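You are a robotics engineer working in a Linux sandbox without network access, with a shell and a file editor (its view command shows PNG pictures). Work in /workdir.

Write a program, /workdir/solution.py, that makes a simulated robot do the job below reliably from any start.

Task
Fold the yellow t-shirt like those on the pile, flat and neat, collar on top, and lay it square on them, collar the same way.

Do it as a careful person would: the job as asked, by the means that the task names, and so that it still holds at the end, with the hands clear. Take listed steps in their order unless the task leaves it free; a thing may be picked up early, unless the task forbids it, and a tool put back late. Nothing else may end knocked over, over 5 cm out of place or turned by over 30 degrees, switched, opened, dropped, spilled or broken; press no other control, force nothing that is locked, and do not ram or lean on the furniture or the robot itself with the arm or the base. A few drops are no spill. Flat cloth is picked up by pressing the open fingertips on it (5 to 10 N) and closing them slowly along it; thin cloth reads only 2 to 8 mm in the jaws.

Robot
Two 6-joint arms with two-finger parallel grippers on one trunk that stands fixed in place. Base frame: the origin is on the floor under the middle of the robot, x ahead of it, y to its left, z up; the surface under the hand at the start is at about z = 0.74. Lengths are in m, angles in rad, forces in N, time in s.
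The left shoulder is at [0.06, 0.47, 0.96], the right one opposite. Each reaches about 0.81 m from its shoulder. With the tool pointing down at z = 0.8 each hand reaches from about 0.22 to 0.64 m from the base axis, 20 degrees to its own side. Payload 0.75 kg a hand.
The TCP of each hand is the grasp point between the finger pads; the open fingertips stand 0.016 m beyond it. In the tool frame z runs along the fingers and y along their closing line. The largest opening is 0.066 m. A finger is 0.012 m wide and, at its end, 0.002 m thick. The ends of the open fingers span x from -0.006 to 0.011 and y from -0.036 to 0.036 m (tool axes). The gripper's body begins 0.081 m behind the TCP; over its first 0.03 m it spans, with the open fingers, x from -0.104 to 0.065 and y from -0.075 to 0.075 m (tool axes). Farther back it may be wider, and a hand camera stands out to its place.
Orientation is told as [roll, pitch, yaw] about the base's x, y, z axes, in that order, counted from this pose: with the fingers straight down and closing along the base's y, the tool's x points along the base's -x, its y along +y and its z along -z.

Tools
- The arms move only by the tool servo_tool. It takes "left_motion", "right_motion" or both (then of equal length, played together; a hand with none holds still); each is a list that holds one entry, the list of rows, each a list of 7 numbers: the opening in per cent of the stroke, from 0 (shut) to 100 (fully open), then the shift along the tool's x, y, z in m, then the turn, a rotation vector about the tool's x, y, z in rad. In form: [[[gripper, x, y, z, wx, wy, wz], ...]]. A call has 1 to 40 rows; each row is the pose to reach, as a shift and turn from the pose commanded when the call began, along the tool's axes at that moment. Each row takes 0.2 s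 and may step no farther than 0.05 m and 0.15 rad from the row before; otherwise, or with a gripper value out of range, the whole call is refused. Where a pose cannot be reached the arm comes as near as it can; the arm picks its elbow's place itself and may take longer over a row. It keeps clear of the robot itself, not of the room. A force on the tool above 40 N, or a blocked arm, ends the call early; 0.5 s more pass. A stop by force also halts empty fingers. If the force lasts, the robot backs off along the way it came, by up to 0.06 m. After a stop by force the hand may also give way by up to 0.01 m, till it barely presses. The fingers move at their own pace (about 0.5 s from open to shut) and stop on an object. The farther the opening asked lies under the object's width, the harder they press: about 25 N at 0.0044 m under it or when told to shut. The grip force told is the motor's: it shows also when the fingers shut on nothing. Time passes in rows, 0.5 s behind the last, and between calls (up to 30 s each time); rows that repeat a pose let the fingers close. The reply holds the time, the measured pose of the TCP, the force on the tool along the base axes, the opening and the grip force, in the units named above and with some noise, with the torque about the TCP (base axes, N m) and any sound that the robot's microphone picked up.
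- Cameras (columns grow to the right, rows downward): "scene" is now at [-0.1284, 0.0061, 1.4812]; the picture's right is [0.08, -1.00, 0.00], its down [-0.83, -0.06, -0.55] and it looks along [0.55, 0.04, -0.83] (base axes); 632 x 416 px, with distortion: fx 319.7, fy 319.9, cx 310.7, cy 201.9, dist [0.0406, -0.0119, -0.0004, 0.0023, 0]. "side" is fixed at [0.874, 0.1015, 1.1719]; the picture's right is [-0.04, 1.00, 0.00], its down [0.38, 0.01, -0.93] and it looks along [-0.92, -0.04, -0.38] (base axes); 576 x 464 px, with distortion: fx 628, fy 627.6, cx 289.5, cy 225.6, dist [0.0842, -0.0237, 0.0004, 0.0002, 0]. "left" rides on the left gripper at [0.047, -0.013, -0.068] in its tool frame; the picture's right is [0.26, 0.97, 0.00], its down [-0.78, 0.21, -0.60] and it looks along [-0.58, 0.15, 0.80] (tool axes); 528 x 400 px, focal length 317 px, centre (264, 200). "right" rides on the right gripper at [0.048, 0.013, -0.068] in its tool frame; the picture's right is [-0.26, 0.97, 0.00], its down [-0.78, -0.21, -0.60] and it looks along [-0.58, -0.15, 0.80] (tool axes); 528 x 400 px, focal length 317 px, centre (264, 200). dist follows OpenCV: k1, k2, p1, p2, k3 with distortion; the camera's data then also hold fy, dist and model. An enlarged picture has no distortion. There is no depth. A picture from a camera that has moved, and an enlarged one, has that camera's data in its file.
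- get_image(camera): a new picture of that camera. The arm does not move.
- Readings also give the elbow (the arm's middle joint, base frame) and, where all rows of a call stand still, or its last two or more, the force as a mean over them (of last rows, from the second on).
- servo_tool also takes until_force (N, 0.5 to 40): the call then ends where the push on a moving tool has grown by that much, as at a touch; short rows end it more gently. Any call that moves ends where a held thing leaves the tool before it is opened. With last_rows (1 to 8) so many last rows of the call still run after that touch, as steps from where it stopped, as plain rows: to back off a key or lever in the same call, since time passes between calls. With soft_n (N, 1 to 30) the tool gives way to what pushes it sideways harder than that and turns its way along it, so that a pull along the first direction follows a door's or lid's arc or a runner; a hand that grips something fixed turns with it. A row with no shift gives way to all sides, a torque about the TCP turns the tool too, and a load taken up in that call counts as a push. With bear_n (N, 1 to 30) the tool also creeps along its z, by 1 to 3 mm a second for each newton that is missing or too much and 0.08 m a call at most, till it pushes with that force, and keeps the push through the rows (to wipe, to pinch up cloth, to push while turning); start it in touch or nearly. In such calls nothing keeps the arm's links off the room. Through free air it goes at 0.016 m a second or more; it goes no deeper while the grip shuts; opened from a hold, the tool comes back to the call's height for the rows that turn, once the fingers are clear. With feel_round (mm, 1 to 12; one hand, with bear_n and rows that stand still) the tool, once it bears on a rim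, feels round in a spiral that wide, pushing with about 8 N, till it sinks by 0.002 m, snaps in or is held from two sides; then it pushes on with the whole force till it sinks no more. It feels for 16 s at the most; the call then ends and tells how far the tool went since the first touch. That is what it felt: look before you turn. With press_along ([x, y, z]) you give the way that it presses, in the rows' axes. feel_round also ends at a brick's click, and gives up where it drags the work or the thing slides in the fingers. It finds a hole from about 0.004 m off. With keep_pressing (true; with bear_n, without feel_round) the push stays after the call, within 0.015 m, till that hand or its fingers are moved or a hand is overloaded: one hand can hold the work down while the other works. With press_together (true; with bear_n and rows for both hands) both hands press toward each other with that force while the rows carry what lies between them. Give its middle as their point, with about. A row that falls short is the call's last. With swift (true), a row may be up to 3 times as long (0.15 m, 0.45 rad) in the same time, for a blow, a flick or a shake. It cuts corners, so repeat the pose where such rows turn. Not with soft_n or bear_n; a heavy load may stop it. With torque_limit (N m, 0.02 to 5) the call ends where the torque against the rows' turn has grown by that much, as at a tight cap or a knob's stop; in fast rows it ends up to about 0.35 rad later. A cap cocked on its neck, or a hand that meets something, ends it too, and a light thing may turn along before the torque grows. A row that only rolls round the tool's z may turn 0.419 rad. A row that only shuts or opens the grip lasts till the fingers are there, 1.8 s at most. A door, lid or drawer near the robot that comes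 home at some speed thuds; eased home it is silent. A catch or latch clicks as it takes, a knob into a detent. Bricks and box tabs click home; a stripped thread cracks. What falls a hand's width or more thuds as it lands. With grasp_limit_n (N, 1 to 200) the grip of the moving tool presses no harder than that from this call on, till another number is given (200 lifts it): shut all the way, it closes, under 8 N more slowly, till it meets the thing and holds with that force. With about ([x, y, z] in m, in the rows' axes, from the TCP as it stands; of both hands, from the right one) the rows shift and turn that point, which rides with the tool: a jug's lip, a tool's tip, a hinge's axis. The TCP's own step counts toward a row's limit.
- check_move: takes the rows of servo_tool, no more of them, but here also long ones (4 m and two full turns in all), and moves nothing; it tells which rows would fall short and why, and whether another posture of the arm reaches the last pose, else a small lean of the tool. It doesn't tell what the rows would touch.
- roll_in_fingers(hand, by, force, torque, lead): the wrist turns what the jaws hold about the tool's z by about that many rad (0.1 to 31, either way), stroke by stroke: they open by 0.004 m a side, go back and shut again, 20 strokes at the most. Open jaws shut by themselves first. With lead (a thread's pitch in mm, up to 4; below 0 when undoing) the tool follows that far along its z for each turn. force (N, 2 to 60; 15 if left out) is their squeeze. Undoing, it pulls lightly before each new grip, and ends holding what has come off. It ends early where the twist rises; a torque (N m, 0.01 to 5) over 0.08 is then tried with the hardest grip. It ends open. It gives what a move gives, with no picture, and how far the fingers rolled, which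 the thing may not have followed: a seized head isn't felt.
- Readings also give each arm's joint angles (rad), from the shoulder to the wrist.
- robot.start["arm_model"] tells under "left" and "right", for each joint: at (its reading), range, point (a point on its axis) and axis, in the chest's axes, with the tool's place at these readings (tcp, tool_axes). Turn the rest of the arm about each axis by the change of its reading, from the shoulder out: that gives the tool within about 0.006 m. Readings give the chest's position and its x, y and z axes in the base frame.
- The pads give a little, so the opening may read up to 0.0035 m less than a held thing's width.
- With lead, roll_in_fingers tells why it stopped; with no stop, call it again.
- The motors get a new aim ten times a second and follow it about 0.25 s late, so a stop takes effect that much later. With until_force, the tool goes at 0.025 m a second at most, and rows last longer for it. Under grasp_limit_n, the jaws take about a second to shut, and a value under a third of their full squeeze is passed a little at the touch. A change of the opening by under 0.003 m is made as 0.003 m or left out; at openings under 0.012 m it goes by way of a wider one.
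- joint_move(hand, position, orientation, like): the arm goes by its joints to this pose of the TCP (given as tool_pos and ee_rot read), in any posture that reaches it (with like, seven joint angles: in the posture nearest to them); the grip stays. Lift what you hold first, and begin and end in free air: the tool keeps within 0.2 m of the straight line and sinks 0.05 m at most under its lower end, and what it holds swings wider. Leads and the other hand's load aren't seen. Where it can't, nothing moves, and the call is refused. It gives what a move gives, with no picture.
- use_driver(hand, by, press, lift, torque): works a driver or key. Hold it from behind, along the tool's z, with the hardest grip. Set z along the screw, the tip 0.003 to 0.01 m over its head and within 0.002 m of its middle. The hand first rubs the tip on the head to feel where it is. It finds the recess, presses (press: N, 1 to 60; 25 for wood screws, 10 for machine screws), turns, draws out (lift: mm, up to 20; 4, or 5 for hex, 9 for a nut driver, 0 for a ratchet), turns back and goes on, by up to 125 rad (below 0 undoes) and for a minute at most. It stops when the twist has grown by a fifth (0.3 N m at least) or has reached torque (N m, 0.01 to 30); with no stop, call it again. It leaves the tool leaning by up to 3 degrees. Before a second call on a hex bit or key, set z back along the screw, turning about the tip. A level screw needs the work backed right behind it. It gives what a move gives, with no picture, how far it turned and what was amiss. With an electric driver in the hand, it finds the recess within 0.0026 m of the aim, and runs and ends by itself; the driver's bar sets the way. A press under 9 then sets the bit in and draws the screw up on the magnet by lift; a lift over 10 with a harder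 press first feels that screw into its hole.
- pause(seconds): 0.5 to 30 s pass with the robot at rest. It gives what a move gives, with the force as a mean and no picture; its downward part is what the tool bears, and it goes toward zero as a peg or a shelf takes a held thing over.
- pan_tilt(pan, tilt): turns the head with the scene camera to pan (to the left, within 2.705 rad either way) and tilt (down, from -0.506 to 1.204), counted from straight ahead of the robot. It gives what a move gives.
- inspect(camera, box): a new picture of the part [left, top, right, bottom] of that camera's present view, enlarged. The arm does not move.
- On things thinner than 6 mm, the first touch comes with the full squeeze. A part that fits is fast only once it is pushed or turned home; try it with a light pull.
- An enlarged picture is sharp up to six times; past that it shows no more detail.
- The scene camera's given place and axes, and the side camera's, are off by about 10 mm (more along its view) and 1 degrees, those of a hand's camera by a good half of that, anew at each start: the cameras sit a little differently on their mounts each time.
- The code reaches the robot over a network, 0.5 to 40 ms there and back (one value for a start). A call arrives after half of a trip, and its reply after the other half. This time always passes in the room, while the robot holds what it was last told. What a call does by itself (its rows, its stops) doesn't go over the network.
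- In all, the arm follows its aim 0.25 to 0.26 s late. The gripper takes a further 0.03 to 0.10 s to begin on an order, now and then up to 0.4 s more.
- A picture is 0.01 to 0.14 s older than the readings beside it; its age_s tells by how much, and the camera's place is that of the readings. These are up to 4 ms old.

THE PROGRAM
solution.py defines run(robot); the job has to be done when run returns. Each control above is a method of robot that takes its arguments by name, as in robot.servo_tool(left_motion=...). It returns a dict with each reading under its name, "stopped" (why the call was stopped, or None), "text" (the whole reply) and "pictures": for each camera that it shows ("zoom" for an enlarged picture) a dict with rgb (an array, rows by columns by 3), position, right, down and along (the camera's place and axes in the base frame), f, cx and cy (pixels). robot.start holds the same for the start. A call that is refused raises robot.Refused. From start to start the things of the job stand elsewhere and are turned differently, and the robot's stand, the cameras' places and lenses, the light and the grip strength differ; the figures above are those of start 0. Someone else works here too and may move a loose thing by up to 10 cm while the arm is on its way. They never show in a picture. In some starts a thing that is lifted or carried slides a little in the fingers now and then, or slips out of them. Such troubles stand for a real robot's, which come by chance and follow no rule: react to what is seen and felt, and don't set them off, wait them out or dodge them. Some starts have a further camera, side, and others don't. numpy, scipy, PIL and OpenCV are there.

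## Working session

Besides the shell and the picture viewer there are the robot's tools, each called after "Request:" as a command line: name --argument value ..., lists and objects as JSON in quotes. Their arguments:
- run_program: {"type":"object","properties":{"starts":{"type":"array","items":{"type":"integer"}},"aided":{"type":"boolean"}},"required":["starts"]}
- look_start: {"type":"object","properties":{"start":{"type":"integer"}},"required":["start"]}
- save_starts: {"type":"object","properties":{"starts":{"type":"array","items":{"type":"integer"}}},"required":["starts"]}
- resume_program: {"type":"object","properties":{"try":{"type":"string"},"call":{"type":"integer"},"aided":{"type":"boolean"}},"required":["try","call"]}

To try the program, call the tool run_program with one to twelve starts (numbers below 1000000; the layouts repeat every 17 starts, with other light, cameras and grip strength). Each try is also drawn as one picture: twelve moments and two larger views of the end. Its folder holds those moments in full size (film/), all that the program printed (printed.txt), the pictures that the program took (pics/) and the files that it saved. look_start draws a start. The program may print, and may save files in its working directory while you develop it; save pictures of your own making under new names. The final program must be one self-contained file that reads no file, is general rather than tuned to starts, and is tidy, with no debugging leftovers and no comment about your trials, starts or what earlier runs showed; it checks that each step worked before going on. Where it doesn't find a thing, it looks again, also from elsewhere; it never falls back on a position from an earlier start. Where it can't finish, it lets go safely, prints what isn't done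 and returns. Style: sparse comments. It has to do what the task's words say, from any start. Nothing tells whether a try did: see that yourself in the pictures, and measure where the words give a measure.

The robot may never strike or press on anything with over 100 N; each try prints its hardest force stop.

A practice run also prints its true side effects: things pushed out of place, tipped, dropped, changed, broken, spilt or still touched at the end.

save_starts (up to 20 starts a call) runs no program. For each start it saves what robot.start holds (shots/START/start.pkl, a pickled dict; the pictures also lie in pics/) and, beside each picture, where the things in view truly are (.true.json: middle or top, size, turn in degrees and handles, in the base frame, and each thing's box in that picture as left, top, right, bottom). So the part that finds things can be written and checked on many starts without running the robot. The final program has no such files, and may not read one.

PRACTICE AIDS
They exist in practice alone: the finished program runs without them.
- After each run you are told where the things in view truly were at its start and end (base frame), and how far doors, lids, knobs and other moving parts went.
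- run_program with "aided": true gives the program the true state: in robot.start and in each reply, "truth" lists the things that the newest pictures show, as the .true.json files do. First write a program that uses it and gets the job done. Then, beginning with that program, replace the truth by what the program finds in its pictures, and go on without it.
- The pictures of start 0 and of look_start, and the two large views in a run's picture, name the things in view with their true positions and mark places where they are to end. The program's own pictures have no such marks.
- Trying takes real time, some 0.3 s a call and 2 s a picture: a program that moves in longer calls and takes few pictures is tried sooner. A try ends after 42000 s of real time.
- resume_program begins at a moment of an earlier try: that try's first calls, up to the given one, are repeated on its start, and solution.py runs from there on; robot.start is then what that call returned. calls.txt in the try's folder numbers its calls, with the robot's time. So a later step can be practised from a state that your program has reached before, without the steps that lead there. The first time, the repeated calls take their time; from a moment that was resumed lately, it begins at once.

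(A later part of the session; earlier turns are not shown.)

```bash
cd /workdir/dev; cat see.py shape.py
```

```text
RES, X_TOP, Y_LEFT, ROWS, COLS = 0.002, 0.95, 0.75, 400, 760


def to_xy(px):
    px = np.asarray(px, float)
    return np.stack([X_TOP - px[..., 1] * RES, Y_LEFT - px[..., 0] * RES], -1)


def to_px(xy):
    xy = np.asarray(xy, float)
    return np.stack([(Y_LEFT - xy[..., 1]) / RES, (X_TOP - xy[..., 0]) / RES], -1)


def lift(xy, z):
    xy = np.asarray(xy, float)
    return np.concatenate([xy[..., :2], np.full(xy.shape[:-1] + (1,), float(z))], -1)


GRID = to_xy(np.stack(np.meshgrid(np.arange(COLS), np.arange(ROWS)), -1))


def disc(r):
    return cv2.getStructuringElement(cv2.MORPH_ELLIPSE, (2 * r + 1, 2 * r + 1))


def opened(mask, r):
    return cv2.morphologyEx(mask.astype(np.uint8), cv2.MORPH_OPEN, disc(r)) > 0


def near_to(mask, r):
    return cv2.dilate(mask.astype(np.uint8), disc(r)) > 0


def top_view(cam, z):
    uv = project(cam, lift(GRID, z)).astype(np.float32)
    return cv2.remap(cam['rgb'], uv[..., 0], uv[..., 1], cv2.INTER_LINEAR).astype(np.float32)


def colours(im):
    """Masks of what is warm-coloured, yellow and green in a picture, and its ratio of green to red."""
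    r, g, b = np.moveaxis(cv2.GaussianBlur(im, (0, 0), 0.8) + 1, -1, 0)
    chroma = 3 * ((r + g) / 2 - b) / (r + g + b)
    lit = r + g + b > 70
    warm = lit & (chroma > 0.33)
    return warm, warm & (chroma > 0.5) & (g > 0.68 * r) & (g < 0.98 * r), warm & (g > 1.03 * r), g / r


def biggest(mask, weight=None):
    n, lab = cv2.connectedComponents(mask.astype(np.uint8))
    score = np.bincount(lab.ravel(), (mask if weight is None else weight & mask).ravel(), n)
    return (lab == score.argmax()) & mask


def filled(mask, most=1500):
    n, lab, stats, _ = cv2.connectedComponentsWithStats((~mask).astype(np.uint8), connectivity=4)
    return mask | (stats[:, 4] < most)[lab]


def hull(mask):
    return cv2.fillConvexPoly(np.zeros(mask.shape, np.uint8), cv2.convexHull(cv2.findNonZero(mask.astype(np.uint8))), 1) > 0


def outline(mask):
    return to_xy(max(cv2.findContours(mask.astype(np.uint8), cv2.RETR_EXTERNAL, cv2.CHAIN_APPROX_NONE)[0], key=len)[:, 0])


def sample(img, xy):
    q = np.round(to_px(xy)).astype(int)
    return img[np.clip(q[..., 1], 0, ROWS - 1), np.clip(q[..., 0], 0, COLS - 1)]


def fingertip(cam, p, R):
    """Pixel of the shut fingers' tip, seen against a lighter ground."""
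    v = cv2.GaussianBlur(cam['rgb'].astype(np.float32), (0, 0), 1.0).max(2)
    dark = cv2.morphologyEx((v < 0.62 * np.percentile(v, 60)).astype(np.uint8), cv2.MORPH_OPEN, disc(2))
    lab = cv2.connectedComponents(dark)[1]
    u, w = project(cam, p - 0.09 * R[:, 2]).astype(int)
    near = lab[max(w - 30, 0):max(w + 30, 1), max(u - 60, 0):max(u + 60, 1)]
    if not near.any():
        return None
    q = np.argwhere(lab == np.bincount(near[near > 0]).argmax())[:, ::-1].astype(float)
    s = q @ unit(project(cam, p) - project(cam, p - 0.05 * R[:, 2]))
    return q[s > s.max() - 2].mean(0)


def reaches(h, xy):
    return (np.linalg.norm(xy - A(0.06, 0.47 * SIDE[h]), axis=-1) < 0.675) & (xy[..., 0] > 0.215)


class View:
    """The table seen from above, with the yellow shirt picked out."""

    def __init__(self, im, table):
        self.im = im
        warm, self.yellow, self.green, hue = colours(im)
        near = cv2.morphologyEx((self.yellow & table).astype(np.uint8), cv2.MORPH_OPEN, disc(2))
        near = cv2.morphologyEx(near, cv2.MORPH_CLOSE, disc(30)) | cv2.dilate(near, disc(3))
        cloth = warm & table & ((near > 0) | ~self.green)
        self.mask = filled(biggest(cv2.morphologyEx(cloth.astype(np.uint8), cv2.MORPH_OPEN, disc(1)) > 0, self.yellow))
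        self.area = self.mask.sum() * RES ** 2
        if self.area > 0.004:
            self.print = opened(self.mask & (hue < np.median(hue[self.mask]) - 0.12), 3)
            self.points = GRID[self.mask]
            self.centre = self.points.mean(0)
            self.edge = outline(self.mask)
            slope = sample(np.dstack(np.gradient(cv2.GaussianBlur(self.mask.astype(np.float32), (0, 0), 3))), self.edge)
            self.normal = slope / (np.linalg.norm(slope, axis=1, keepdims=True) + 1e-9)
            self.depth = cv2.distanceTransform(self.mask.astype(np.uint8), cv2.DIST_L2, 5) * RES

    def hold(self, h, xy, inset=0.014, yaw=None, half=0.0):
        """The nearest point that the hand reaches, inset inside the outline, with cloth under both fingertips."""
        side = half * way((yaw or 0.0) + np.pi / 2)
        room = np.minimum(sample(self.depth, self.points + side), sample(self.depth, self.points - side))
        lack = np.maximum(inset - self.depth[self.mask], 0) + np.maximum(0.004 - room, 0)
        return self.points[np.argmin(np.linalg.norm(self.points - xy, axis=1) + 30 * lack + 9 * ~reaches(h, self.points))]

    def outward(self, xy):
        near = np.linalg.norm(self.points - xy, axis=1)
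        return unit(xy - self.points[near < near.min() + 0.05].mean(0))

    def farthest(self, xy):
        return self.edge[np.linalg.norm(self.edge - xy, axis=1).argmax()]

    def nearest(self, xy):
        return self.edge[np.linalg.norm(self.edge - xy, axis=1).argmin()]

    def tips(self):
        """Corners of the outline as (sharpness, point, outward direction), sharpest first."""
        cover = cv2.filter2D(self.mask.astype(np.float32), -1, disc(20) / np.float32(disc(20).sum()))
        sharp = 0.5 - sample(cover, self.edge)
        out = []
        for i in np.argsort(-sharp):
            p = self.edge[i]
            if sharp[i] < 0.07:
                break
            if all(np.linalg.norm(p - q[1]) > 0.035 for q in out):
                out.append((sharp[i], p, unit(p - self.points[np.linalg.norm(self.points - p, axis=1) < 0.04].mean(0))))
        return out


class Eyes:
    def __init__(self, robot):
        self.robot = robot
        self.fix = np.zeros(10)
        robot.pan_tilt(pan=0.0, tilt=0.87)
        self.wide = robot.get_image(camera='scene')['pictures']['scene']
        self.table = np.ones((ROWS, COLS), bool)

    def fixed(self, cam, fix=None):
        fix = self.fix if fix is None else fix
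        return {**cam, 'position': cam['position'] + fix[:3], **{k: turn(fix[3:6]) @ cam[k] for k in ('right', 'down', 'along')}}

    def offset(self, h):
        return self.fix[6:8] if h == 'left' else self.fix[8:10]

    def whole(self):
        self.wide = self.robot.get_image(camera='scene')['pictures']['scene']
        return self.fixed(self.wide)

    def zoom(self, pts, margin=12):
        """Enlarged picture that takes in these points of space."""
        uv = project(self.fixed(self.wide), pts)
        h, w = self.wide['rgb'].shape[:2]
        lo, hi = np.maximum(uv.min(0) - margin, 0), np.minimum(uv.max(0) + margin, (w, h))
        return self.robot.inspect(camera='scene', box=[int(v) for v in (*lo, *hi)])['pictures']['zoom']

    def find_table(self):
        im = top_view(self.whole(), TABLE)
        ground = np.median(im[(GRID[..., 0] > 0.3) & (GRID[..., 0] < 0.8) & (abs(GRID[..., 1]) < 0.5)], 0)
        like = np.linalg.norm(im / (im.sum(2, keepdims=True) + 1) - ground / ground.sum(), axis=2) < 0.045
        like = biggest(cv2.morphologyEx((like & (im.sum(2) > 0.5 * ground.sum())).astype(np.uint8), cv2.MORPH_OPEN, disc(5)) > 0)
        self.table = near_to(hull(like), 3)
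        band = like & (GRID[..., 0] > 0.3) & (GRID[..., 0] < 0.7)
        self.left_edge = float(np.median([GRID[r, band[r], 1].max() for r in np.nonzero(band.any(1))[0]]))

    def calibrate(self, seen):
        """Fits the camera's mounting error and each hand's offset to sightings (hand, picture, tip, pixel)."""
        def misfit(x):
            d = [(on_plane(self.fixed(cam, x), px, tip[2]) - tip)[:2] - (x[6:8] if h == 'left' else x[8:10]) for h, cam, tip, px in seen]
            return np.r_[np.ravel(d) / 0.002, x[:3] / 0.012, x[3:6] / 0.02, x[6:] / 0.003]
        self.fix = least_squares(misfit, np.zeros(10), loss='soft_l1', x_scale=0.01).x
        return np.linalg.norm(misfit(self.fix)[:-10].reshape(-1, 2), axis=1) * 0.002

    def shirt(self, z=TABLE + 0.006):
        view = View(top_view(self.whole(), z), self.table)
        if view.area > 0.004:
            view = View(top_view(self.fixed(self.zoom(lift(view.edge, z), 16)), z), self.table)
        return view

    def over_table(self, z):
        """Where things of this height are seen against the table."""
        eye = self.fixed(self.wide)['position']
        behind = eye[:2] + (GRID - eye[:2]) * (eye[2] - TABLE) / (eye[2] - z)
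        return sample(~near_to(~self.table, 8), behind) & (GRID[..., 0] > 0.205) & (GRID[..., 0] < 0.85)

    def pile(self, z):
        table = self.over_table(z)
        pile = Pile(top_view(self.whole(), z), table, z)
        if pile.found:
            closer = Pile(top_view(self.fixed(self.zoom(lift(pile.corners, z), 16)), z), table, z)
            pile = closer if closer.found else pile
        return pile


# Half the outline of the shirt lying flat: along it from the back of the neck, and across it.
NECK, COLLAR, SHOULDER, CUFF_TOP, CUFF_LOW, ARMPIT, HEM = HALF = A(
    [0, 0], [0.013, 0.053], [-0.033, 0.137], [-0.104, 0.249], [-0.188, 0.195], [-0.175, 0.16], [-0.415, 0.158])
SHAPE = np.vstack([HALF, HALF[:0:-1] * (1, -1)])


def traced(corners, gap=0.012):
    """Points along a polygon that runs anticlockwise, and their outward normals."""
    points, normals = [], []
    for a, b in zip(corners, np.roll(corners, -1, 0)):
        n = max(1, round(np.linalg.norm(b - a) / gap))
        points += [a + (b - a) * (k + 0.5) / n for k in range(n)]
        normals += [unit(A(b[1] - a[1], a[0] - b[0]))] * n
    return np.array(points), np.array(normals)


RIM, RIM_OUT = traced(SHAPE)
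TOP, BOTTOM, WHOLE = RIM[:, 0] > -0.24, RIM[:, 0] < -0.29, np.ones(len(RIM), bool)
SLEEVE = {s: RIM[:, 1] * s > 0.165 for s in (1, -1)}
YOKE = (RIM[:, 0] > -0.04) & (abs(RIM[:, 1]) < 0.11)


def spin(angle):
    return A([np.cos(angle), -np.sin(angle)], [np.sin(angle), np.cos(angle)])


class Frame:
    """A place and direction on the table."""

    def __init__(self, origin, angle):
        self.origin, self.angle = np.asarray(origin, float), float(wrap(angle))

    def __call__(self, local):
        return self.origin + np.asarray(local, float) @ spin(self.angle).T

    def local(self, xy):
        return (np.asarray(xy, float) - self.origin) @ spin(self.angle)


class Match:
    """The pose in which a part of the flat shirt's outline best fits the outline that is seen."""

    def __init__(self, view, part):
        self.view = view
        self.tree = cKDTree(np.c_[view.edge, 0.02 * view.normal])
        guesses = []
        edge, normal = view.edge[::3], view.normal[::3]
        for angle in np.arange(0, 2 * np.pi, 0.1):
            i, j = np.nonzero(RIM_OUT[part] @ spin(angle).T @ normal.T > 0.93)
            cell = np.floor((edge[j] - (RIM[part] @ spin(angle).T)[i] - view.centre) / 0.008 + 80).astype(int).clip(0, 159)
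            votes = cv2.GaussianBlur(np.bincount(cell @ (160, 1), minlength=160 * 160).reshape(160, 160).astype(np.float32), (0, 0), 1)
            guesses.append((votes.max(), Frame(view.centre + (np.array(divmod(votes.argmax(), 160)) - 79.5) * 0.008, angle)))
        guesses.sort(key=lambda g: -g[0])
        self.frame = max((self.refined(f, part) for _, f in guesses[:14]), key=lambda f: self.near(f)[0][part].sum())
        self.fit = self.near(self.frame)[0]
        self.score = self.fit[part].mean()

    def near(self, frame):
        gap, j = self.tree.query(np.c_[frame(RIM), 0.02 * RIM_OUT @ spin(frame.angle).T])
        return np.exp(-(gap / 0.014) ** 4), self.view.edge[j]

    def refined(self, frame, part):
        for _ in range(8):
            weight, seen = self.near(frame)
            weight = np.sqrt(weight * part)
            miss = ((frame.local(seen) - RIM) * RIM_OUT).sum(1)
            rate = np.c_[RIM_OUT, RIM[:, 0] * RIM_OUT[:, 1] - RIM[:, 1] * RIM_OUT[:, 0]] * weight[:, None]
            move = np.linalg.solve(rate.T @ rate + np.diag([0.3, 0.3, 0.01]), rate.T @ (miss * weight))
            frame = Frame(frame(move[:2]), frame.angle + move[2])
        return frame


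class Pile:
    """The top shirt of the pile: its frame points from its middle to its collar."""

    def __init__(self, im, table, z):
        self.z = z
        warm = colours(im)[0]
        red = im[..., 0]
        pale = table & ~warm & (im.min(2) > 0.62 * im.max(2)) & (red > 0.6 * np.percentile(red[table & ~warm], 99.5))
        pale = biggest(opened(pale, 4))
        self.found = pale.sum() * RES ** 2 > 0.012
        if self.found:
            self.mask = hull(biggest(opened(table & ~warm & (red > 0.7 * np.median(red[pale])), 1), pale))
            self.frame, self.size = rectangle(self.mask)
            mark = self.frame.local(GRID[warm & self.mask])
            self.found = len(mark) > 100 and self.size.min() > 0.14 and self.size.max() < 0.3
        if self.found:
            if mark[:, 0].mean() > 0:
                self.frame = Frame(self.frame.origin, self.frame.angle + np.pi)
            self.corners = self.frame(BOX * self.size)

    def gap(self, xy):
        return np.linalg.norm(np.maximum(abs(self.frame.local(xy)) - self.size / 2, 0), axis=-1)


BOX = A([0.5, 0.5], [-0.5, 0.5], [-0.5, -0.5], [0.5, -0.5])


def rectangle(mask, about=None):
    """Frame and size of the rectangle that an area fills; it points along the longer side, or nearest to about."""
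    points = GRID[mask]
    angles = np.arange(-np.pi / 2, np.pi / 2, 0.01) if about is None else about + np.arange(-0.75, 0.75, 0.01)
    spans = np.array([np.diff(np.percentile(points[::3] @ spin(a), (2, 98), axis=0), axis=0)[0] for a in angles])
    angle = angles[np.argmin(spans.prod(1) + (about is None) * (spans[:, 0] < spans[:, 1]))]
    lo, hi = np.percentile(points @ spin(angle), (0.2, 99.8), axis=0)
    return Frame(spin(angle) @ (lo + hi) / 2, angle), hi - lo + 2 * RES


def tow_path(frame, hold, goal):
    """The curve along which the point hold of a folded shirt best brings it to the frame goal.

    Gives its cost and the frames on the way. The shirt trails behind that point as a cart does."""
    start, end = frame(hold), goal(hold)
    chord, radius = end - start, np.linalg.norm(hold)
    t = np.linspace(0, 1, 21)[:, None]
    plans = []
    for bow in np.arange(-0.5, 0.51, 0.05):
        path = start + t * chord + 2 * t * (1 - t) * bow * A(-chord[1], chord[0])
        frames, strain = [frame], 0.0
        for a, b in zip(path, path[1:]):
            steer = wrap(heading(b - a) - frames[-1].angle - heading(hold))
            angle = frames[-1].angle + np.linalg.norm(b - a) * np.sin(steer) / (radius + 0.0085 / radius)
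            strain += max(0.0, abs(steer) - 0.9) / 20
            frames.append(Frame(b - spin(angle) @ hold, angle))
        plans.append((abs(wrap(frames[-1].angle - goal.angle)) + 3 * strain + 0.15 * abs(bow), frames))
    return min(plans, key=lambda p: p[0])
```

```bash
cd /workdir/dev; cat act.py
```

```text
UP = A(0, 0, 1)
PARK = {'left': A(0.29, 0.42, 1.08), 'right': A(0.29, -0.5, 1.08)}
STROKE = 0.00066


class Setback(Exception):
    """A step has not worked."""


def low_pose(h, xy, z, R):
    """Pose with the fingertips at xy and z, or as little higher as keeps the gripper clear."""
    for rise in np.arange(0, 0.1, 0.003):
        p = lift(xy, z + rise) - 0.016 * in_reach(h, lift(xy, z + rise + 0.012), R)[:, 2]
        lean = in_reach(h, p, R)
        if (p + BODY[:8] @ lean.T)[:, 2].min() > TABLE + 0.012 and platform_gap(p, lean) > -0.008:
            break
    return p, lean


def give(h, p):
    """How far the arm yields to an upward force, in m per N."""
    return np.linalg.norm(p[:2] - A(0.06, 0.47 * SIDE[h])) ** 2 / 160


def nearest_yaw(h, xy, yaw):
    """Of the two yaws that close along the same line, the one that twists the wrist less."""
    home = heading(outward(h, xy))
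    return home + (yaw - home + np.pi / 2) % np.pi - np.pi / 2


class Hands:
    """Picking up, carrying and laying down cloth."""

    def __init__(self, robot):
        self.robot = robot
        self.arms = Arms(robot)
        self.yaw = {h: 0.0 for h in HANDS}
        self.held = ()
        self.park(0)
        self.eyes = Eyes(robot)

    def park(self, opening=None, hands=HANDS):
        a = self.arms
        for step in (0.12, 0.06, 0.03):
            rise = {}
            for h in hands:
                p, R = a.cmd[h]
                rise[h] = (lift(p[:2] - np.clip(0.04 - slack(h, p, R), 0, 0.04) * outward(h, p), max(p[2], 0.87)),)
            if a.go([{**rise, 'step': step / 2}, {h: (PARK[h], tool(), opening) for h in hands}], step=step, swift=True):
                return
            st(a, 'PARK STOP')  #D

    def calibrate(self):
        a, eyes, seen = self.arms, self.eyes, []
        for x, y in ((0.3, 0.36), (0.58, 0.4), (0.57, 0.2), (0.33, 0.1)):
            a.go({h: (A(x, SIDE[h] * y - (0.1 if h == 'right' else 0), 0.875), tool(), 0) for h in HANDS}, step=0.08, swift=True)
            a.go({h: (a.cmd[h][0] - 0.015 * UP,) for h in HANDS})
            for h in HANDS:
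                p, R = a.pose(h)
                cam = eyes.zoom([p + A(0, 0.1, -0.05), p + A(0, -0.1, -0.05), p + 0.12 * UP])
                px, tip = fingertip(cam, p, R), p + R @ A(0.003, 0, 0.016)
                if px is not None and np.linalg.norm(on_plane(cam, px, tip[2]) - tip) < 0.06:
                    seen.append((h, cam, tip, px))
        misfit = eyes.calibrate(seen)
        log('calibration', (misfit * 1000).round(1), (eyes.fix * 1000).round())  #D
        self.park(60)
        eyes.find_table()

    def tip(self, h):
        p, R = self.arms.pose(h)
        return (p + 0.016 * R[:, 2])[:2] + self.eyes.offset(h)

    def lag(self, h):
        return (self.arms.pos(h) - self.arms.cmd[h][0]).clip(-0.02, 0.02)

    def empty(self, h):
        return self.arms.r[h + '_width'] < 0.0006

    def place(self, h, xy, z, R=None):
        return low_pose(h, xy - self.eyes.offset(h), z, tool(self.yaw[h]) if R is None else R)

    def carry(self, legs, **kw):
        a = self.arms
        if not a.go(legs, **kw):
            st(a, 'STOP')  #D
            raise Setback('a move was stopped')
        if any(self.empty(h) for h in self.held):
            st(a, 'LOST')  #D
            raise Setback('the cloth slipped')

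    def touch_down(self, poses, opening, force=10.5, hover=0.04, again=False):
        """Brings the open hands down on poses (hand -> (position, rotation)); gives the positions that press with the force."""
        a = self.arms
        above = [] if again else [{h: (p + (hover + 0.07) * UP, R, opening / STROKE) for h, (p, R) in poses.items()}]
        self.carry(above + [{**{h: (p + hover * UP, R, opening / STROKE) for h, (p, R) in poses.items()}, 'step': 0.04}], step=0.1, swift=True)
        aim = {h: p - self.lag(h) * (1, 1, 0) - (force - 6) * give(h, p) * UP for h, (p, R) in poses.items()}
        for _ in range(4):
            self.carry({h: (aim[h],) for h in poses}, step=0.025)
            st(a, 'down', poses)  #D
            short = {h: force - a.r[h + '_force'][2] for h in poses}
            aim = {h: aim[h] - np.clip(short[h] * give(h, aim[h]), -0.008, 0.012) * UP for h in poses}
            if max(short.values()) < 3.5:
                break
        return aim

    def pinch(self, holds, toward, opening=0.036, hover=0.04, rise=0.04, lean=0.0):
        """holds: hand -> (point, yaw). Presses the open fingertips on the cloth there and shuts them.

        A hand that comes up empty tries again a little nearer to the point toward."""
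        a = self.arms
        for attempt in range(3):
            poses = {h: pinch_pose(h, xy - self.eyes.offset(h), yaw, TABLE, lean)[:2] for h, (xy, yaw) in holds.items()}
            for h, (p, R) in poses.items():
                home = heading(outward(h, p))
                self.yaw[h] = home + wrap(heading([R[1, 1], -R[0, 1]]) - home)
            aim = self.touch_down(poses, opening, 10.5 + 1.5 * attempt, hover, attempt > 0)
            top = {h: lift(aim[h], a.pos(h)[2] + rise + 0.01) for h in poses}
            a.go([{h: (aim[h],) for h in poses}] + [{h: (aim[h] + 0.0012 * k * UP, None, 0) for h in poses} for k in (-1, 0, -1, 0, 1)] +
                 [{h: (top[h],) for h in poses}])
            st(a, 'shut', poses)  #D
            self.held = tuple(h for h in HANDS if (h in self.held or h in poses) and not self.empty(h))
            holds = {h: (xy + 0.007 * unit(toward - xy), yaw) for h, (xy, yaw) in holds.items() if self.empty(h)}
            if not holds:
                return
        raise Setback('the fingers came up empty')

    def nip(self, holds, opening, tilt, thick):
        """holds: hand -> (point on an edge, level direction into the cloth, height of the ground).

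        One finger pins the cloth while the other sweeps the edge, with all its layers, up against it."""
        a, poses, across = self.arms, {}, {}
        for h, (xy, inward, z) in holds.items():
            self.yaw[h] = nearest_yaw(h, xy, heading(inward) + np.pi / 2)
            foot = lift(xy - self.eyes.offset(h) - 0.009 * inward, z)
            R = in_reach(h, foot + lift(0.6 * opening * inward, 0.02), tool(self.yaw[h], tilt * inward))
            across[h] = R[:, 1] * np.sign(R[:2, 1] @ inward)
            poses[h] = foot + (opening / 2 + 0.002) * across[h] - 0.016 * R[:, 2], R
        aim = self.touch_down(poses, opening, 8.5, 0.045)
        legs = [{h: (aim[h],) for h in poses}]
        for width in np.linspace(opening, 0, 7)[1:]:
            rise = max(0.0, thick - width)
            legs.append({h: (aim[h] + (opening - width) / 2 * across[h] * (1, 1, -1) + rise * (across[h][2] + 0.5) * UP, None, width / STROKE)
                         for h in poses})
        legs += [{h: (legs[-1][h][0] + z * UP,) for h in poses} for z in (0.0015, 0.003, 0.03)]
        self.held = tuple(poses)
        self.carry(legs)
        st(a, 'nipped', poses)  #D
        for h in poses: hand_shot(self, h, 'nip')  #D

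    def unclasp(self, opening=0.04):
        """Opens the upper fingers and draws the lower ones out from under the cloth."""
        a, hands = self.arms, self.held
        self.held = ()
        wide, clear = {}, {}
        for h in hands:
            p, R = a.cmd[h]
            wide[h] = (p + 0.35 * opening * R[:, 1] * np.sign(R[2, 1]), None, opening / STROKE)
            clear[h] = (wide[h][0] - 0.05 * lift(unit(R[:2, 2]), 0) + 0.008 * UP,)
        a.go([{**wide, 'rows': 3}, {**clear, 'rows': 3}, {h: (clear[h][0] + 0.04 * UP,) for h in hands}])
        self.park(60)

    def let_go(self, opening=60, away=None, hands=None):
        a = self.arms
        hands = hands or self.held or HANDS
        self.held = tuple(h for h in self.held if h not in hands)
        a.go([{h: (None, None, opening) for h in hands},
              {h: (a.cmd[h][0] + lift((away or {}).get(h, A(0, 0)), 0.04),) for h in hands}])
        self.park(60, hands if self.held else HANDS)

    def set_down(self, goals):
        """Brings the fingertips to goals (hand -> (point, height, rotation)), making up for the arms' lag."""
        self.carry({h: self.place(h, xy - 0.7 * self.lag(h)[:2].clip(-0.012, 0.012), z - 0.004, R) for h, (xy, z, R) in goals.items()}, step=0.02)
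        for h, (xy, z, R) in goals.items(): log('   set down', h, 'off', ((self.tip(h) - xy) * 1000).round(), 'z', self.arms.pos(h)[2])  #D

    def pair(self, mid, z, span, turned=0.0):
        across = way(turned + np.pi / 2)
        legs = {}
        for h in HANDS:
            xy = mid + SIDE[h] * span / 2 * across
            out = outward(h, xy)
            R = tool(heading(out) + np.clip(self.yaw[h] + turned - heading(out), -2.0, 2.0), max(0.0, 2.5 * (z - 1.0)) * out)
            legs[h] = self.place(h, xy, z, R) if z < 0.83 else (lift(xy, z) - 0.016 * R[:, 2], R)
        return legs

    def hold_up(self, mid, z, limit):
        """Lifts what both hands hold and draws it taut between them; gives the span."""
        line = self.tip('left') - self.tip('right')
        span = np.linalg.norm(line)
        for h in HANDS:
            self.yaw[h] -= wrap(heading(line) - np.pi / 2)
        self.carry(self.pair(mid, z, span), step=0.07, swift=True)
        while True:
            got = np.linalg.norm(self.tip('left') - self.eyes.offset('left') - self.tip('right') + self.eyes.offset('right'))
            log('   span %.3f got %.3f' % (span, got))  #D
            if span - got > 0.018 or span >= limit - 0.008:
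                return got
            span = min(span + 0.035, limit)
            self.carry(self.pair(mid, z, span))


def trail(start, end, top, bottom):
    """Way down for the hand of a hanging cloth, so that the cloth lies out taut from start toward end."""
    return [(start + s * (end - start), bottom + h * (top - bottom)) for s, h in ((0.34, 0.72), (0.66, 0.42), (0.89, 0.16), (1.0, 0.0))]
```

```bash
cd /workdir/dev; cat job.py
```

```text
FOLDED = A(0.229, 0.189)


class Spreader(Hands):
    """From a heap to a shirt that lies flat and face down, its collar toward the robot."""

    def look(self, tag='', z=TABLE + 0.006):
        view = self.eyes.shirt(z)
        keep(self, view, tag)  #D
        return view

    def take_ends(self, view, ends, hover=0.04):
        self.pinch({h: (view.hold(h, xy, 0.016), heading(view.outward(xy))) for h, xy in ends.items()}, view.centre, hover=hover)

    def share(self, view, ends):
        """Gives each hand one of two points, or None where they are out of reach."""
        for left, right in (sorted(ends, key=lambda p: -p[1]), sorted(ends, key=lambda p: p[1])):
            hands = {'left': left, 'right': right}
            if left[1] > right[1] - 0.03 and np.linalg.norm(left - right) > 0.21 and \
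                    all(np.linalg.norm(view.hold(h, xy) - xy) < 0.05 for h, xy in hands.items()):
                return hands

    def draw_out(self, view, point):
        """Hangs the shirt from one point and draws it out to the left; the hand keeps hold."""
        self.take_ends(view, {'left': point}, 0.07)
        start, end = A(0.33, -0.12), A(0.46, min(0.42, self.eyes.left_edge - 0.1))
        R = tool(self.yaw['left'])
        self.carry([{'left': (lift(start + A(0.03, 0.08), 1.2), R), 'step': 0.08}, {'left': (lift(start, 1.31), R), 'step': 0.06},
                    {'left': (None,), 'rows': 2}] +
                   [{'left': (lift(xy, z), R), 'step': 0.07} for xy, z in trail(start, end, 1.3, TABLE + 0.03)], swift=True)

    def lay_out(self, drop):
        """Stretches the shirt between the hands and lays it down toward the robot."""
        outline = A([0.27, -0.28], [0.33, -0.26], [0.39, -0.21], [0.45, -0.18], [0.56, -0.17])
        y = next((y for y in np.arange(0.0, 0.1, 0.005) if self.pile.gap(outline + A(0, y)).min() > 0.015), 0.1)
        top = TABLE + drop + 0.03
        span = self.hold_up(A(0.53, y + 0.02), top, 0.56) + 0.005
        far, near = A(0.62, y), A(0.27, y)
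        self.carry([self.pair(far, top - 0.03, span)] + [self.pair(xy, z, span) for xy, z in trail(far, near, top - 0.03, TABLE + 0.008)],
                   step=0.06, swift=True)
        self.ends = [self.tip(h) for h in HANDS]
        self.let_go()

    def front_faces_me(self):
        mid = (self.arms.pos('left') + self.arms.pos('right')) / 2
        chest = mid + np.array([[0, y, z] for y in np.arange(-0.11, 0.11, 0.004) for z in np.arange(-0.36, -0.16, 0.004)])
        cam = self.eyes.whole()
        u, v = np.round(project(cam, chest)).astype(int).T
        warm, _, _, hue = (m[v, u] for m in colours(cam['rgb'].astype(np.float32)))
        share = np.mean(warm & (hue < np.percentile(hue[warm], 70) - 0.13)) if warm.any() else 0.0
        log('print share', share)  #D
        return share > 0.03

    def lane(self):
        """Start and end of the line along which the shirt is laid, slanted as far as keeps it off the pile."""
        for s in np.arange(0, 1.01, 0.05):
            near, far = A(0.205, 0.15 * s), A(0.655, 0.035 * s)
            if self.pile.gap(Frame(far - 0.405 * unit(far - near), heading(near - far))(RIM * (1, 0.9))).min() > 0.012:
                break
        return near, far

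    def lay_by_hem(self, view, corners, may_turn=True):
        """Hangs the shirt by its hem corners and lays it face down, hem away, still held; turns it round first if need be."""
        along = heading(corners['left'] - corners['right'])
        holds = {}
        for h, xy in corners.items():
            yaw = pinch_yaw(h, view.hold(h, xy), along)
            holds[h] = view.hold(h, xy, 0.012, yaw, 0.015), yaw
        self.pinch(holds, view.centre, opening=0.03)
        near, far = self.lane()
        top = TABLE + 0.44
        span = self.hold_up(A(0.45, near[1] / 2 + 0.02), top, 0.3) + 0.004
        if may_turn and self.front_faces_me():
            start, end = A(0.45, 0.2), A(0.39, -0.02)
            legs = [self.pair(start, top, span, 0.5)]
            legs += [self.pair(xy, z, span - 0.01, t) for (xy, z), t in zip(trail(start, end, top - 0.12, TABLE + 0.015), (1.0, 1.45, 1.7, 1.75))]
            self.carry(legs, step=0.06, swift=True)
            spots = {'left': self.tip('right'), 'right': self.tip('left')}
            self.let_go()
            view = self.look('turned')
            out = unit(spots['left'] - spots['right'])
            corners = {h: view.nearest(spots[h] + 0.04 * SIDE[h] * out + 0.03 * spin(-np.pi / 2) @ out) for h in HANDS}
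            return self.lay_by_hem(view, corners, False)
        slant = heading(far - near)
        self.carry([self.pair(near, top, span, slant), {**self.pair(near, top - 0.012, span, slant), 'rows': 2}] +
                   [self.pair(xy, z, span, slant) for xy, z in trail(near, far, top - 0.012, TABLE + 0.008)], step=0.055, swift=True)
        self.yaw = {h: self.yaw[h] + slant for h in HANDS}
        st(self.arms, 'laid')  #D

    def hem_corners(self, view):
        match = Match(view, BOTTOM)
        log('hem score', round(match.score, 2))  #D
        if match.score > 0.86:
            return self.share(view, [view.nearest(match.frame(HEM * (1, s) + A(-0.02, 0.02 * s))) for s in (1, -1)])

    def sleeve_ends(self, view):
        match, s = max(((Match(view, TOP & (RIM[:, 1] * s > 0.05)), s) for s in (1, -1)), key=lambda m: m[0].score)
        log('sleeve score', round(match.score, 2))  #D
        if match.score > 0.84:
            local = match.frame.local(view.edge)
            other = view.edge[np.argmax(local @ A(0.5, -s) - 2 * np.maximum(-0.2 - local[:, 0], 0))]
            return self.share(view, [view.nearest(match.frame(CUFF_TOP * (1, s) + A(0, 0.02 * s))), other])

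    def free_corner(self, view):
        """The corner that hung lowest between the last two holds, and how low."""
        depth = (view.edge - self.ends[0]) @ spin(np.pi / 2) @ unit(self.ends[1] - self.ends[0])
        return view.edge[abs(depth).argmax()], abs(depth).max()

    def next_corners(self, view):
        corner, depth = self.free_corner(view)
        ends = [view.nearest(p + 0.04 * unit(p - q)) for p, q in (self.ends, self.ends[::-1])]
        ends.sort(key=lambda p: abs(np.linalg.norm(p - corner) - 0.3))
        if depth > 0.16:
            return self.share(view, [corner, ends[0]]) or self.share(view, [corner, ends[1]])

    def loose_tip(self, view, done):
        tips = [t for t in view.tips() if np.linalg.norm(view.hold('left', t[1]) - t[1]) < 0.04] or [(0, view.centre, A(0, 0))]
        if done[-1:] in (['ends'], ['pair']):
            corner = self.free_corner(view)[0]
            return min(tips, key=lambda t: np.linalg.norm(t[1] - corner))[1]
        if done[-1:] == ['drawn']:
            tips = sorted(tips, key=lambda t: -np.linalg.norm(t[1] - A(0.46, 0.42)))
            return tips[min(len(tips) - 1, int(done[-2:] == ['drawn'] * 2 and len(done) % 2 == 0))][1]
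        return max(tips, key=lambda t: t[0] - 0.06 * t[2] @ outward('left', t[1]))[1]

    def lies_flat(self, view):
        match = Match(view, RIM[:, 0] > -0.35)
        collar = match.fit[YOKE].mean()
        log('flat score', round(match.score, 2), 'yoke', round(collar, 2), match.frame.origin.round(3), round(np.degrees(match.frame.angle)))  #D
        if match.score > 0.5 and collar > 0.7 and abs(match.frame.angle) > 2.7 and view.print.sum() < 100:
            return match.frame

    def spread(self):
        """Gives the flat shirt's frame; the hands still hold its hem corners."""
        done = []
        for _ in range(24):
            view = self.look('state')
            log(done)  #D
            if time.time() - T0 > 4000: break  #D
            hem = done[-3:] != ['hem'] * 3 and self.hem_corners(view)
            pair = done[-2:] != ['pair'] * 2 and (self.sleeve_ends(view) or done[-1:] == ['ends'] and self.next_corners(view))
            try:
                if hem:
                    self.lay_by_hem(view, hem)
                    frame = self.lies_flat(self.look('laid'))
                    if frame:
                        return frame
                    self.let_go(50)
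                    done.append('hem')
                elif pair:
                    self.take_ends(view, pair)
                    self.lay_out(0.42)
                    done.append('pair')
                else:
                    self.draw_out(view, self.loose_tip(view, done))
                    view = self.look('drawn')
                    end = view.farthest(self.tip('left'))
                    length = np.linalg.norm(end - self.tip('left'))
                    log('length', length)  #D
                    if length > 0.385 and np.linalg.norm(view.hold('right', end) - end) < 0.04:
                        self.take_ends(view, {'right': end})
                        self.lay_out(0.33)
                        done.append('ends')
                    else:
                        self.let_go()
                        done.append('drawn')
            except Setback as why:
                log('setback', why)  #D
                self.put_down()
        raise Setback('the shirt would not lie flat')

    def put_down(self):
        a = self.arms
        holding = [h for h in self.held if not self.empty(h) and a.cmd[h][0][2] > 0.87]
        if holding:
            a.go({h: self.place(h, A(0.38, 0.1 + 0.17 * SIDE[h]), TABLE + 0.06, tool()) for h in holding}, step=0.07, swift=True)
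        self.let_go()


def reach_out(view, frame, h, lo, hi):
    """How far the cloth reaches toward the hand's side between two stations along the shirt."""
    u, v = frame.local(view.edge).T
    return (-SIDE[h] * v)[(u > lo) & (u < hi)].max(initial=0)


class Job(Spreader):
    def __init__(self, robot):
        super().__init__(robot)
        self.calibrate()
        self.pile = self.eyes.pile(0.78)
        log('pile', self.pile.frame.origin, np.degrees(self.pile.frame.angle), self.pile.size)  #D

    def profile(self, view, frame):  #D
        for h in HANDS: log('   profile', h, [int(1000 * reach_out(view, frame, h, k - 0.025, k + 0.025)) for k in np.arange(-0.025, -0.42, -0.05)])  #D

    def arch(self, h, goal):
        start = self.tip(h)
        height = 0.25 * np.linalg.norm(goal - start) + 0.016
        self.carry([{h: self.place(h, start + t * (goal - start), TABLE + 0.02 + up * height)}
                    for t, up in ((0.2, 0.75), (0.5, 1.0), (0.8, 0.7), (1.0, 0.2))], step=0.035)

    def turn_in_hem(self, frame):
        for h in HANDS:
            goal = frame(A(frame.local(self.tip(h))[0] + 0.003, -SIDE[h] * V('hem')))
            self.arch(h, goal)
            self.set_down({h: (goal, TABLE + 0.012, None)})
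            self.let_go(40, None, (h,))

    def fold_flap(self, view, frame, h, watch):
        """Takes what sticks out farthest on the hand's side and folds it in."""
        s, half = -SIDE[h], FOLDED[1] / 2
        u, v = (frame.local(view.edge) * (1, s)).T
        outer = (v > v.max() - 0.3 * (v.max() - half)) & (abs(u - u[v.argmax()]) < 0.08)
        want = frame(A(u[outer].mean(), s * v[outer].max()))
        yaw = pinch_yaw(h, view.hold(h, want), frame.angle + (np.pi / 2 if V('sleeve') else 0))
        xy = view.hold(h, want, 0.01, yaw, 0.015)
        self.pinch({h: (xy, yaw)}, frame(A(frame.local(xy)[0], 0)), opening=0.03, rise=0.01)
        u, v = frame.local(self.tip(h)) * (1, s)
        to = min(2 * half - v + (0.06 if watch else 0.03), half - 0.02)
        self.arch(h, frame(A(u, s * to)))
        if watch:
            edge = reach_out(self.look('flap'), frame, h, -0.11, -0.05)
            log('   flap from', round(u, 3), round(v, 3), 'at', frame.local(self.tip(h)).round(3), 'edge', round(edge, 3))  #D
            to = s * frame.local(self.tip(h))[1] - np.clip(1.8 * (edge - half), -0.005, 0.06)
        self.set_down({h: (frame(A(u, s * to)), TABLE + 0.014, None)})
        self.let_go(45, {h: frame(A(0, -0.015 * s)) - frame.origin})

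    def fold_sides(self, frame):
        self.turn_in_hem(frame)
        view = self.look('sides')
        self.profile(view, frame)  #D
        for h in HANDS * 2:
            if reach_out(view, frame, h, -0.5, 0.1) > FOLDED[1] / 2 + 0.025:
                try:
                    self.fold_flap(view, frame, h, reach_out(view, frame, h, -0.2, 0.1) > 0.17)
                except Setback as why:
                    log('setback', why)  #D
                    self.let_go()
                view = self.look('sides')
                self.profile(view, frame)  #D
        return view

    def fold_half(self, view, frame):
        """Takes the strip by its shoulders and lays them on the hem."""
        u, v = frame.local(view.edge).T
        back, yaw = -way(frame.angle), wrap(frame.angle + np.pi)
        rolling = V('half') > 0
        if rolling:
            station = min(np.median(u[(abs(abs(v) - 0.08) < 0.008) & (u > -0.1)]) - 0.028, frame.local(A(0.275, frame.origin[1]))[0])
            inward = {h: way(yaw - SIDE[h] * np.pi / 2) for h in HANDS}
            edges = {h: frame(A(station, -SIDE[h] * reach_out(view, frame, h, station - 0.01, station + 0.01))) for h in HANDS}
            tilt, thick = NIPS[V('half') - 1]
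            for h in HANDS if tilt < 0.5 else ():
                self.nip({h: (edges[h], inward[h], TABLE)}, 0.036, tilt, thick * 0.6)
                self.carry({h: self.place(h, self.tip(h) - 0.012 * inward[h], TABLE + 0.025, edge_tool(h, yaw, 0.9))}, swift=True)
            if tilt >= 0.5:
                self.nip({h: (edges[h], inward[h], TABLE) for h in HANDS}, 0.042, tilt, thick * 0.6)
            self.held = HANDS
            starts = {h: edges[h] + 0.016 * inward[h] for h in HANDS}
            margin = 0.013 - station

            def grip(h, t):
                return edge_tool(h, yaw + 0.15 * SIDE[h] * t, 0.9 + 0.1 * t + V('arc') * 0.3 * np.sin(np.pi * t), 2.75 * SIDE[h] * t)
        else:
            holds = {}
            for h in HANDS:
                side = -SIDE[h] * (reach_out(view, frame, h, -0.05, -0.02) - 0.02)
                holds[h] = frame(A(u[abs(v - side) < 0.006].max() - 0.016, side)), yaw - SIDE[h] * np.pi / 2
            self.pinch(holds, view.centre, opening=0.036, rise=0.01, lean=0.55)
            starts = {h: self.tip(h) for h in HANDS}
            margin = 0.013 - np.mean([frame.local(p)[0] for p in starts.values()]) + 0.018

            def grip(h, t):
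                return tool(self.yaw[h], 0.55 * way(self.yaw[h]))
        rise, fall = ((((0.02, 0.055, 0.1), (0.08, 0.09, 0.35), (0.17, 0.1, 0.6)), ((0.75, 0.085, 0.85), (0.97, 0.055, 1.0))),
                      (((0.02, 0.07, 0.1), (0.05, 0.13, 0.25), (0.11, 0.18, 0.45)), ((0.55, 0.175, 0.62), (0.75, 0.14, 0.78), (0.9, 0.1, 0.9), (0.98, 0.06, 1.0))))[V('arc')]
        self.carry([{**{h: self.place(h, starts[h] + x * back, TABLE + z, grip(h, t)) for h in HANDS}, 'spin': 0.25} for x, z, t in rise], step=0.04, swift=True)
        shot(self, 'raised')  #D
        view = self.look('raised')
        u, v = frame.local(view.edge).T
        end = np.percentile(u[(abs(v) < 0.05) & (u < u.min() + 0.04)], 50)
        rim = v[u < end + 0.05]
        goal = frame(A(end - 0.022 + margin, (rim.min() + rim.max()) / 4))
        mid = (starts['left'] + starts['right']) / 2
        log('hem end', round(end, 3), frame(A(end, 0)).round(3), 'goal', goal.round(3), 'from', mid.round(3), 'margin', round(margin, 3), 'span', np.linalg.norm(starts['left'] - starts['right']).round(3))  #D
        self.carry([{**{h: self.place(h, starts[h] + x * (goal - mid), TABLE + z, grip(h, t)) for h in HANDS}, 'spin': 0.25} for x, z, t in fall], step=0.035, swift=True)
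        self.set_down({h: (starts[h] + goal - mid, TABLE + 0.026, grip(h, 1.0)) for h in HANDS})
        st(self.arms, 'landed')  #D
        shot(self, 'landed')  #D
        if rolling:
            self.unclasp(0.036)
        else:
            self.let_go(50, {h: 0.015 * back for h in HANDS})

    def bundle(self, about, z):
        view = self.look('bundle', z)
        frame, size = rectangle(view.mask & hull(biggest(opened(view.yellow, 2))), about)
        log('bundle', frame.origin.round(3), round(np.degrees(frame.angle)), size.round(3), 'on pile', self.pile.frame.local(frame.origin).round(3), round(np.degrees(wrap(frame.angle - self.pile.frame.angle))))  #D
        shot(self, 'bundle')  #D
        return view, frame, size

    def take_edge(self, view, frame, edge, inward, ground):
        """Nips the folded shirt where its outline crosses the line through the point edge along inward; gives the point held."""
        along, off = ((frame.local(view.edge) - edge) @ spin(heading(inward))).T
        edge = edge + inward * np.clip(along[abs(off) < 0.008].min(), -0.012, 0.03)
        self.nip({'right': (frame(edge), spin(frame.angle) @ inward, ground)}, 0.056, *NIPS[V('nip')])
        return edge + 0.026 * inward

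    def tow(self, view, frame, edge, inward, goal, ground, height):
        """Takes the folded shirt by its edge and draws it to the frame goal; gives the heading it should have."""
        hold = self.take_edge(view, frame, edge, inward, ground)
        cost, frames = tow_path(frame, hold, goal)
        log('tow', hold.round(3), 'cost', round(cost, 2), 'to', round(np.degrees(frames[-1].angle)), 'want', round(np.degrees(goal.angle)), 'tip', frame.local(self.tip('right')).round(3))  #D
        z, yaw = self.pile.z, self.yaw['right'] - frame.angle

        def pose(f, lifted):
            tilt = 0.9 if inward @ spin(f.angle).T @ outward('right', f(hold)) > -0.5 else 0.5
            return f(hold), lifted, tool(yaw + f.angle, tilt * spin(f.angle) @ inward)
        legs = []
        for f in frames[2::2] if np.linalg.norm(frame(hold) - goal(hold)) > 0.12 else frames[5::5]:
            gone, left = np.linalg.norm(f(hold) - frame(hold)), np.linalg.norm(f(hold) - goal(hold))
            top = z + 0.025 + height * np.clip(left / 0.1 - 0.3, 0, 1)
            legs.append({'right': self.place('right', *pose(f, min(top, ground + 0.035 + 0.8 * gone)))})
        for part in np.array_split(legs, 3 if len(legs) > 5 else 1):  #D
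            self.carry(list(part), step=0.03)  #D
            shot(self, 'towing')  #D
        self.set_down({'right': pose(frames[-1], z + 0.014)})
        self.unclasp()
        return frames[-1].angle

    def hang(self, view, frame, size, goal):
        hold = self.take_edge(view, frame, A(-size[0] / 2, 0), A(1, 0), TABLE)
        yaw, z = self.yaw['right'] - frame.angle, self.pile.z
        self.carry([{'right': self.place('right', frame(hold + A(x, 0)), TABLE + up, tool(yaw + frame.angle, tilt * way(frame.angle)))}
                    for x, up, tilt in ((0.0, 0.07, 0.6), (0.02, 0.16, 0.4), (0.04, 0.27, 0.1))], step=0.04)
        shot(self, 'towing')  #D
        far, end = goal(A(0.14, 0)), goal(hold)
        self.carry([{'right': self.place('right', far, z + 0.22, tool(yaw + goal.angle))}, {'right': (None,), 'rows': 2}], step=0.04)
        legs = [{'right': self.place('right', xy, up, tool(yaw + goal.angle, tilt * way(goal.angle)))}
                for (xy, up), tilt in zip(trail(far, end, z + 0.2, z + 0.025), (0.3, 0.6, 0.8, 0.8))]
        self.carry(legs[:2], step=0.03)
        shot(self, 'towing')  #D
        self.carry(legs[2:], step=0.03)
        shot(self, 'towing')  #D
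        self.set_down({'right': (end, z + 0.014, tool(yaw + goal.angle, 0.8 * way(goal.angle)))})
        self.unclasp()
        return goal.angle

    def nudge(self, frame, goal):
        """Presses the open fingertips on the folded shirt and slides it to the frame goal."""
        a = self.arms
        at = 0.04 * unit(frame.local(goal.origin))
        yaw = nearest_yaw('right', frame(at), frame.angle + heading(at))
        p, R, _ = pinch_pose('right', frame(at) - self.eyes.offset('right'), yaw, self.pile.z + 0.012)
        aim = self.touch_down({'right': (p, R)}, 0.064, 6.5, 0.05)['right']
        move = goal(at) - frame(at)
        self.carry({'right': (aim + lift(move + 0.005 * unit(move), 0), turn(wrap(goal.angle - frame.angle) * UP) @ R), 'spin': 0.07}, step=0.012)
        st(a, 'nudged', ('right',))  #D
        self.carry({'right': (a.cmd['right'][0] + 0.06 * UP,)})
        self.park(60)
        return goal.angle

    def stack(self, about):
        pile = self.pile = self.eyes.pile(0.78)
        view, frame, size = self.bundle(about, TABLE + 0.015)
        target = Frame(pile.frame(A(0.004, -0.002)), pile.frame.angle)
        if V('tow') == 'hang':
            about = self.hang(view, frame, size, target)
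        elif V('tow') == 'corner':
            about = self.tow(view, frame, -size / 2, unit(A(0.7, 1)), target, TABLE, V('height'))
        else:
            stations = np.linspace(0.03 - size[0] / 2, size[0] / 2 - 0.06, 12)
            station = min(stations, key=lambda u: tow_path(frame, A(u, 0.026 - size[1] / 2), target)[0])
            about = self.tow(view, frame, A(station, -size[1] / 2), A(0, 1), target, TABLE, V('height'))
        for k in range(2):
            view, frame, size = self.bundle(about, pile.z + 0.012)
            miss = np.linalg.norm(frame(BOX * size) - target(BOX * size), axis=1).max()
            holds = [(A(u, s * size[1] / 2), A(0, -s)) for u in np.linspace(0.025 - size[0] / 2, size[0] / 2 - 0.05, 5) for s in (1, -1)]
            holds += [(A(s * size[0] / 2, v), A(-s, 0)) for v in (-0.07, -0.035, 0, 0.035, 0.07) for s in (1, -1)]
            options = [(tow_path(frame, edge + 0.026 * inward, target)[0], i) for i, (edge, inward) in enumerate(holds)
                       if pile.gap(frame(edge - 0.012 * inward)) < 0.002]
            log('miss', round(miss, 3), [(round(c, 2), i) for c, i in sorted(options)[:4]])  #D
            if miss < 0.012 or time.time() - T0 > 6600:
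                return
            if (V('nudge') + k) % 2 or not options:
                about = self.nudge(frame, target)
            else:
                about = self.tow(view, frame, *holds[min(options)[1]], target, pile.z + 0.002, 0.0)
        self.bundle(about, pile.z + 0.012)  #D


NIPS = (0.3, 0.008), (0.65, 0.024)
PLAN = {  #D
    #    hem  sleeve half arc nip tow      height nudge
    0: (0.047, 1, 0, 0, 0, 'edge', 0.07, 1),
    2: (0.047, 1, 2, 1, 1, 'corner', 0.03, 0),
    3: (0.047, 0, 1, 0, 0, 'edge', 0.07, 1),
    4: (0.047, 1, 0, 1, 0, 'corner', 0.06, 1),
    5: (0.035, 1, 2, 0, 1, 'edge', 0.02, 0),
    6: (0.035, 0, 0, 0, 1, 'edge', 0.04, 1),
    7: (0.035, 1, 1, 1, 0, 'hang', 0.0, 0),
    9: (0.047, 0, 2, 1, 0, 'corner', 0.02, 1),
    10: (0.047, 1, 1, 0, 1, 'edge', 0.02, 0),
    11: (0.035, 0, 0, 1, 1, 'edge', 0.09, 0),
    13: (0.047, 1, 2, 0, 1, 'hang', 0.0, 1),
    16: (0.047, 1, 0, 0, 0, 'edge', 0.03, 0)}
def V(name): return PLAN.get(VARIANT, PLAN[0])['hem sleeve half arc nip tow height nudge'.split().index(name)]  #D


def run(robot):
    global VARIANT
    VARIANT = layout(robot)
    job = Job(robot)
    try:
        frame = job.spread()
        view = job.fold_sides(frame)
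        job.fold_half(view, frame)
        job.stack(wrap(frame.angle + np.pi))
    except Setback as why:
        log('FAILED', why)  #D
        job.put_down()
        job.look('failed')
```

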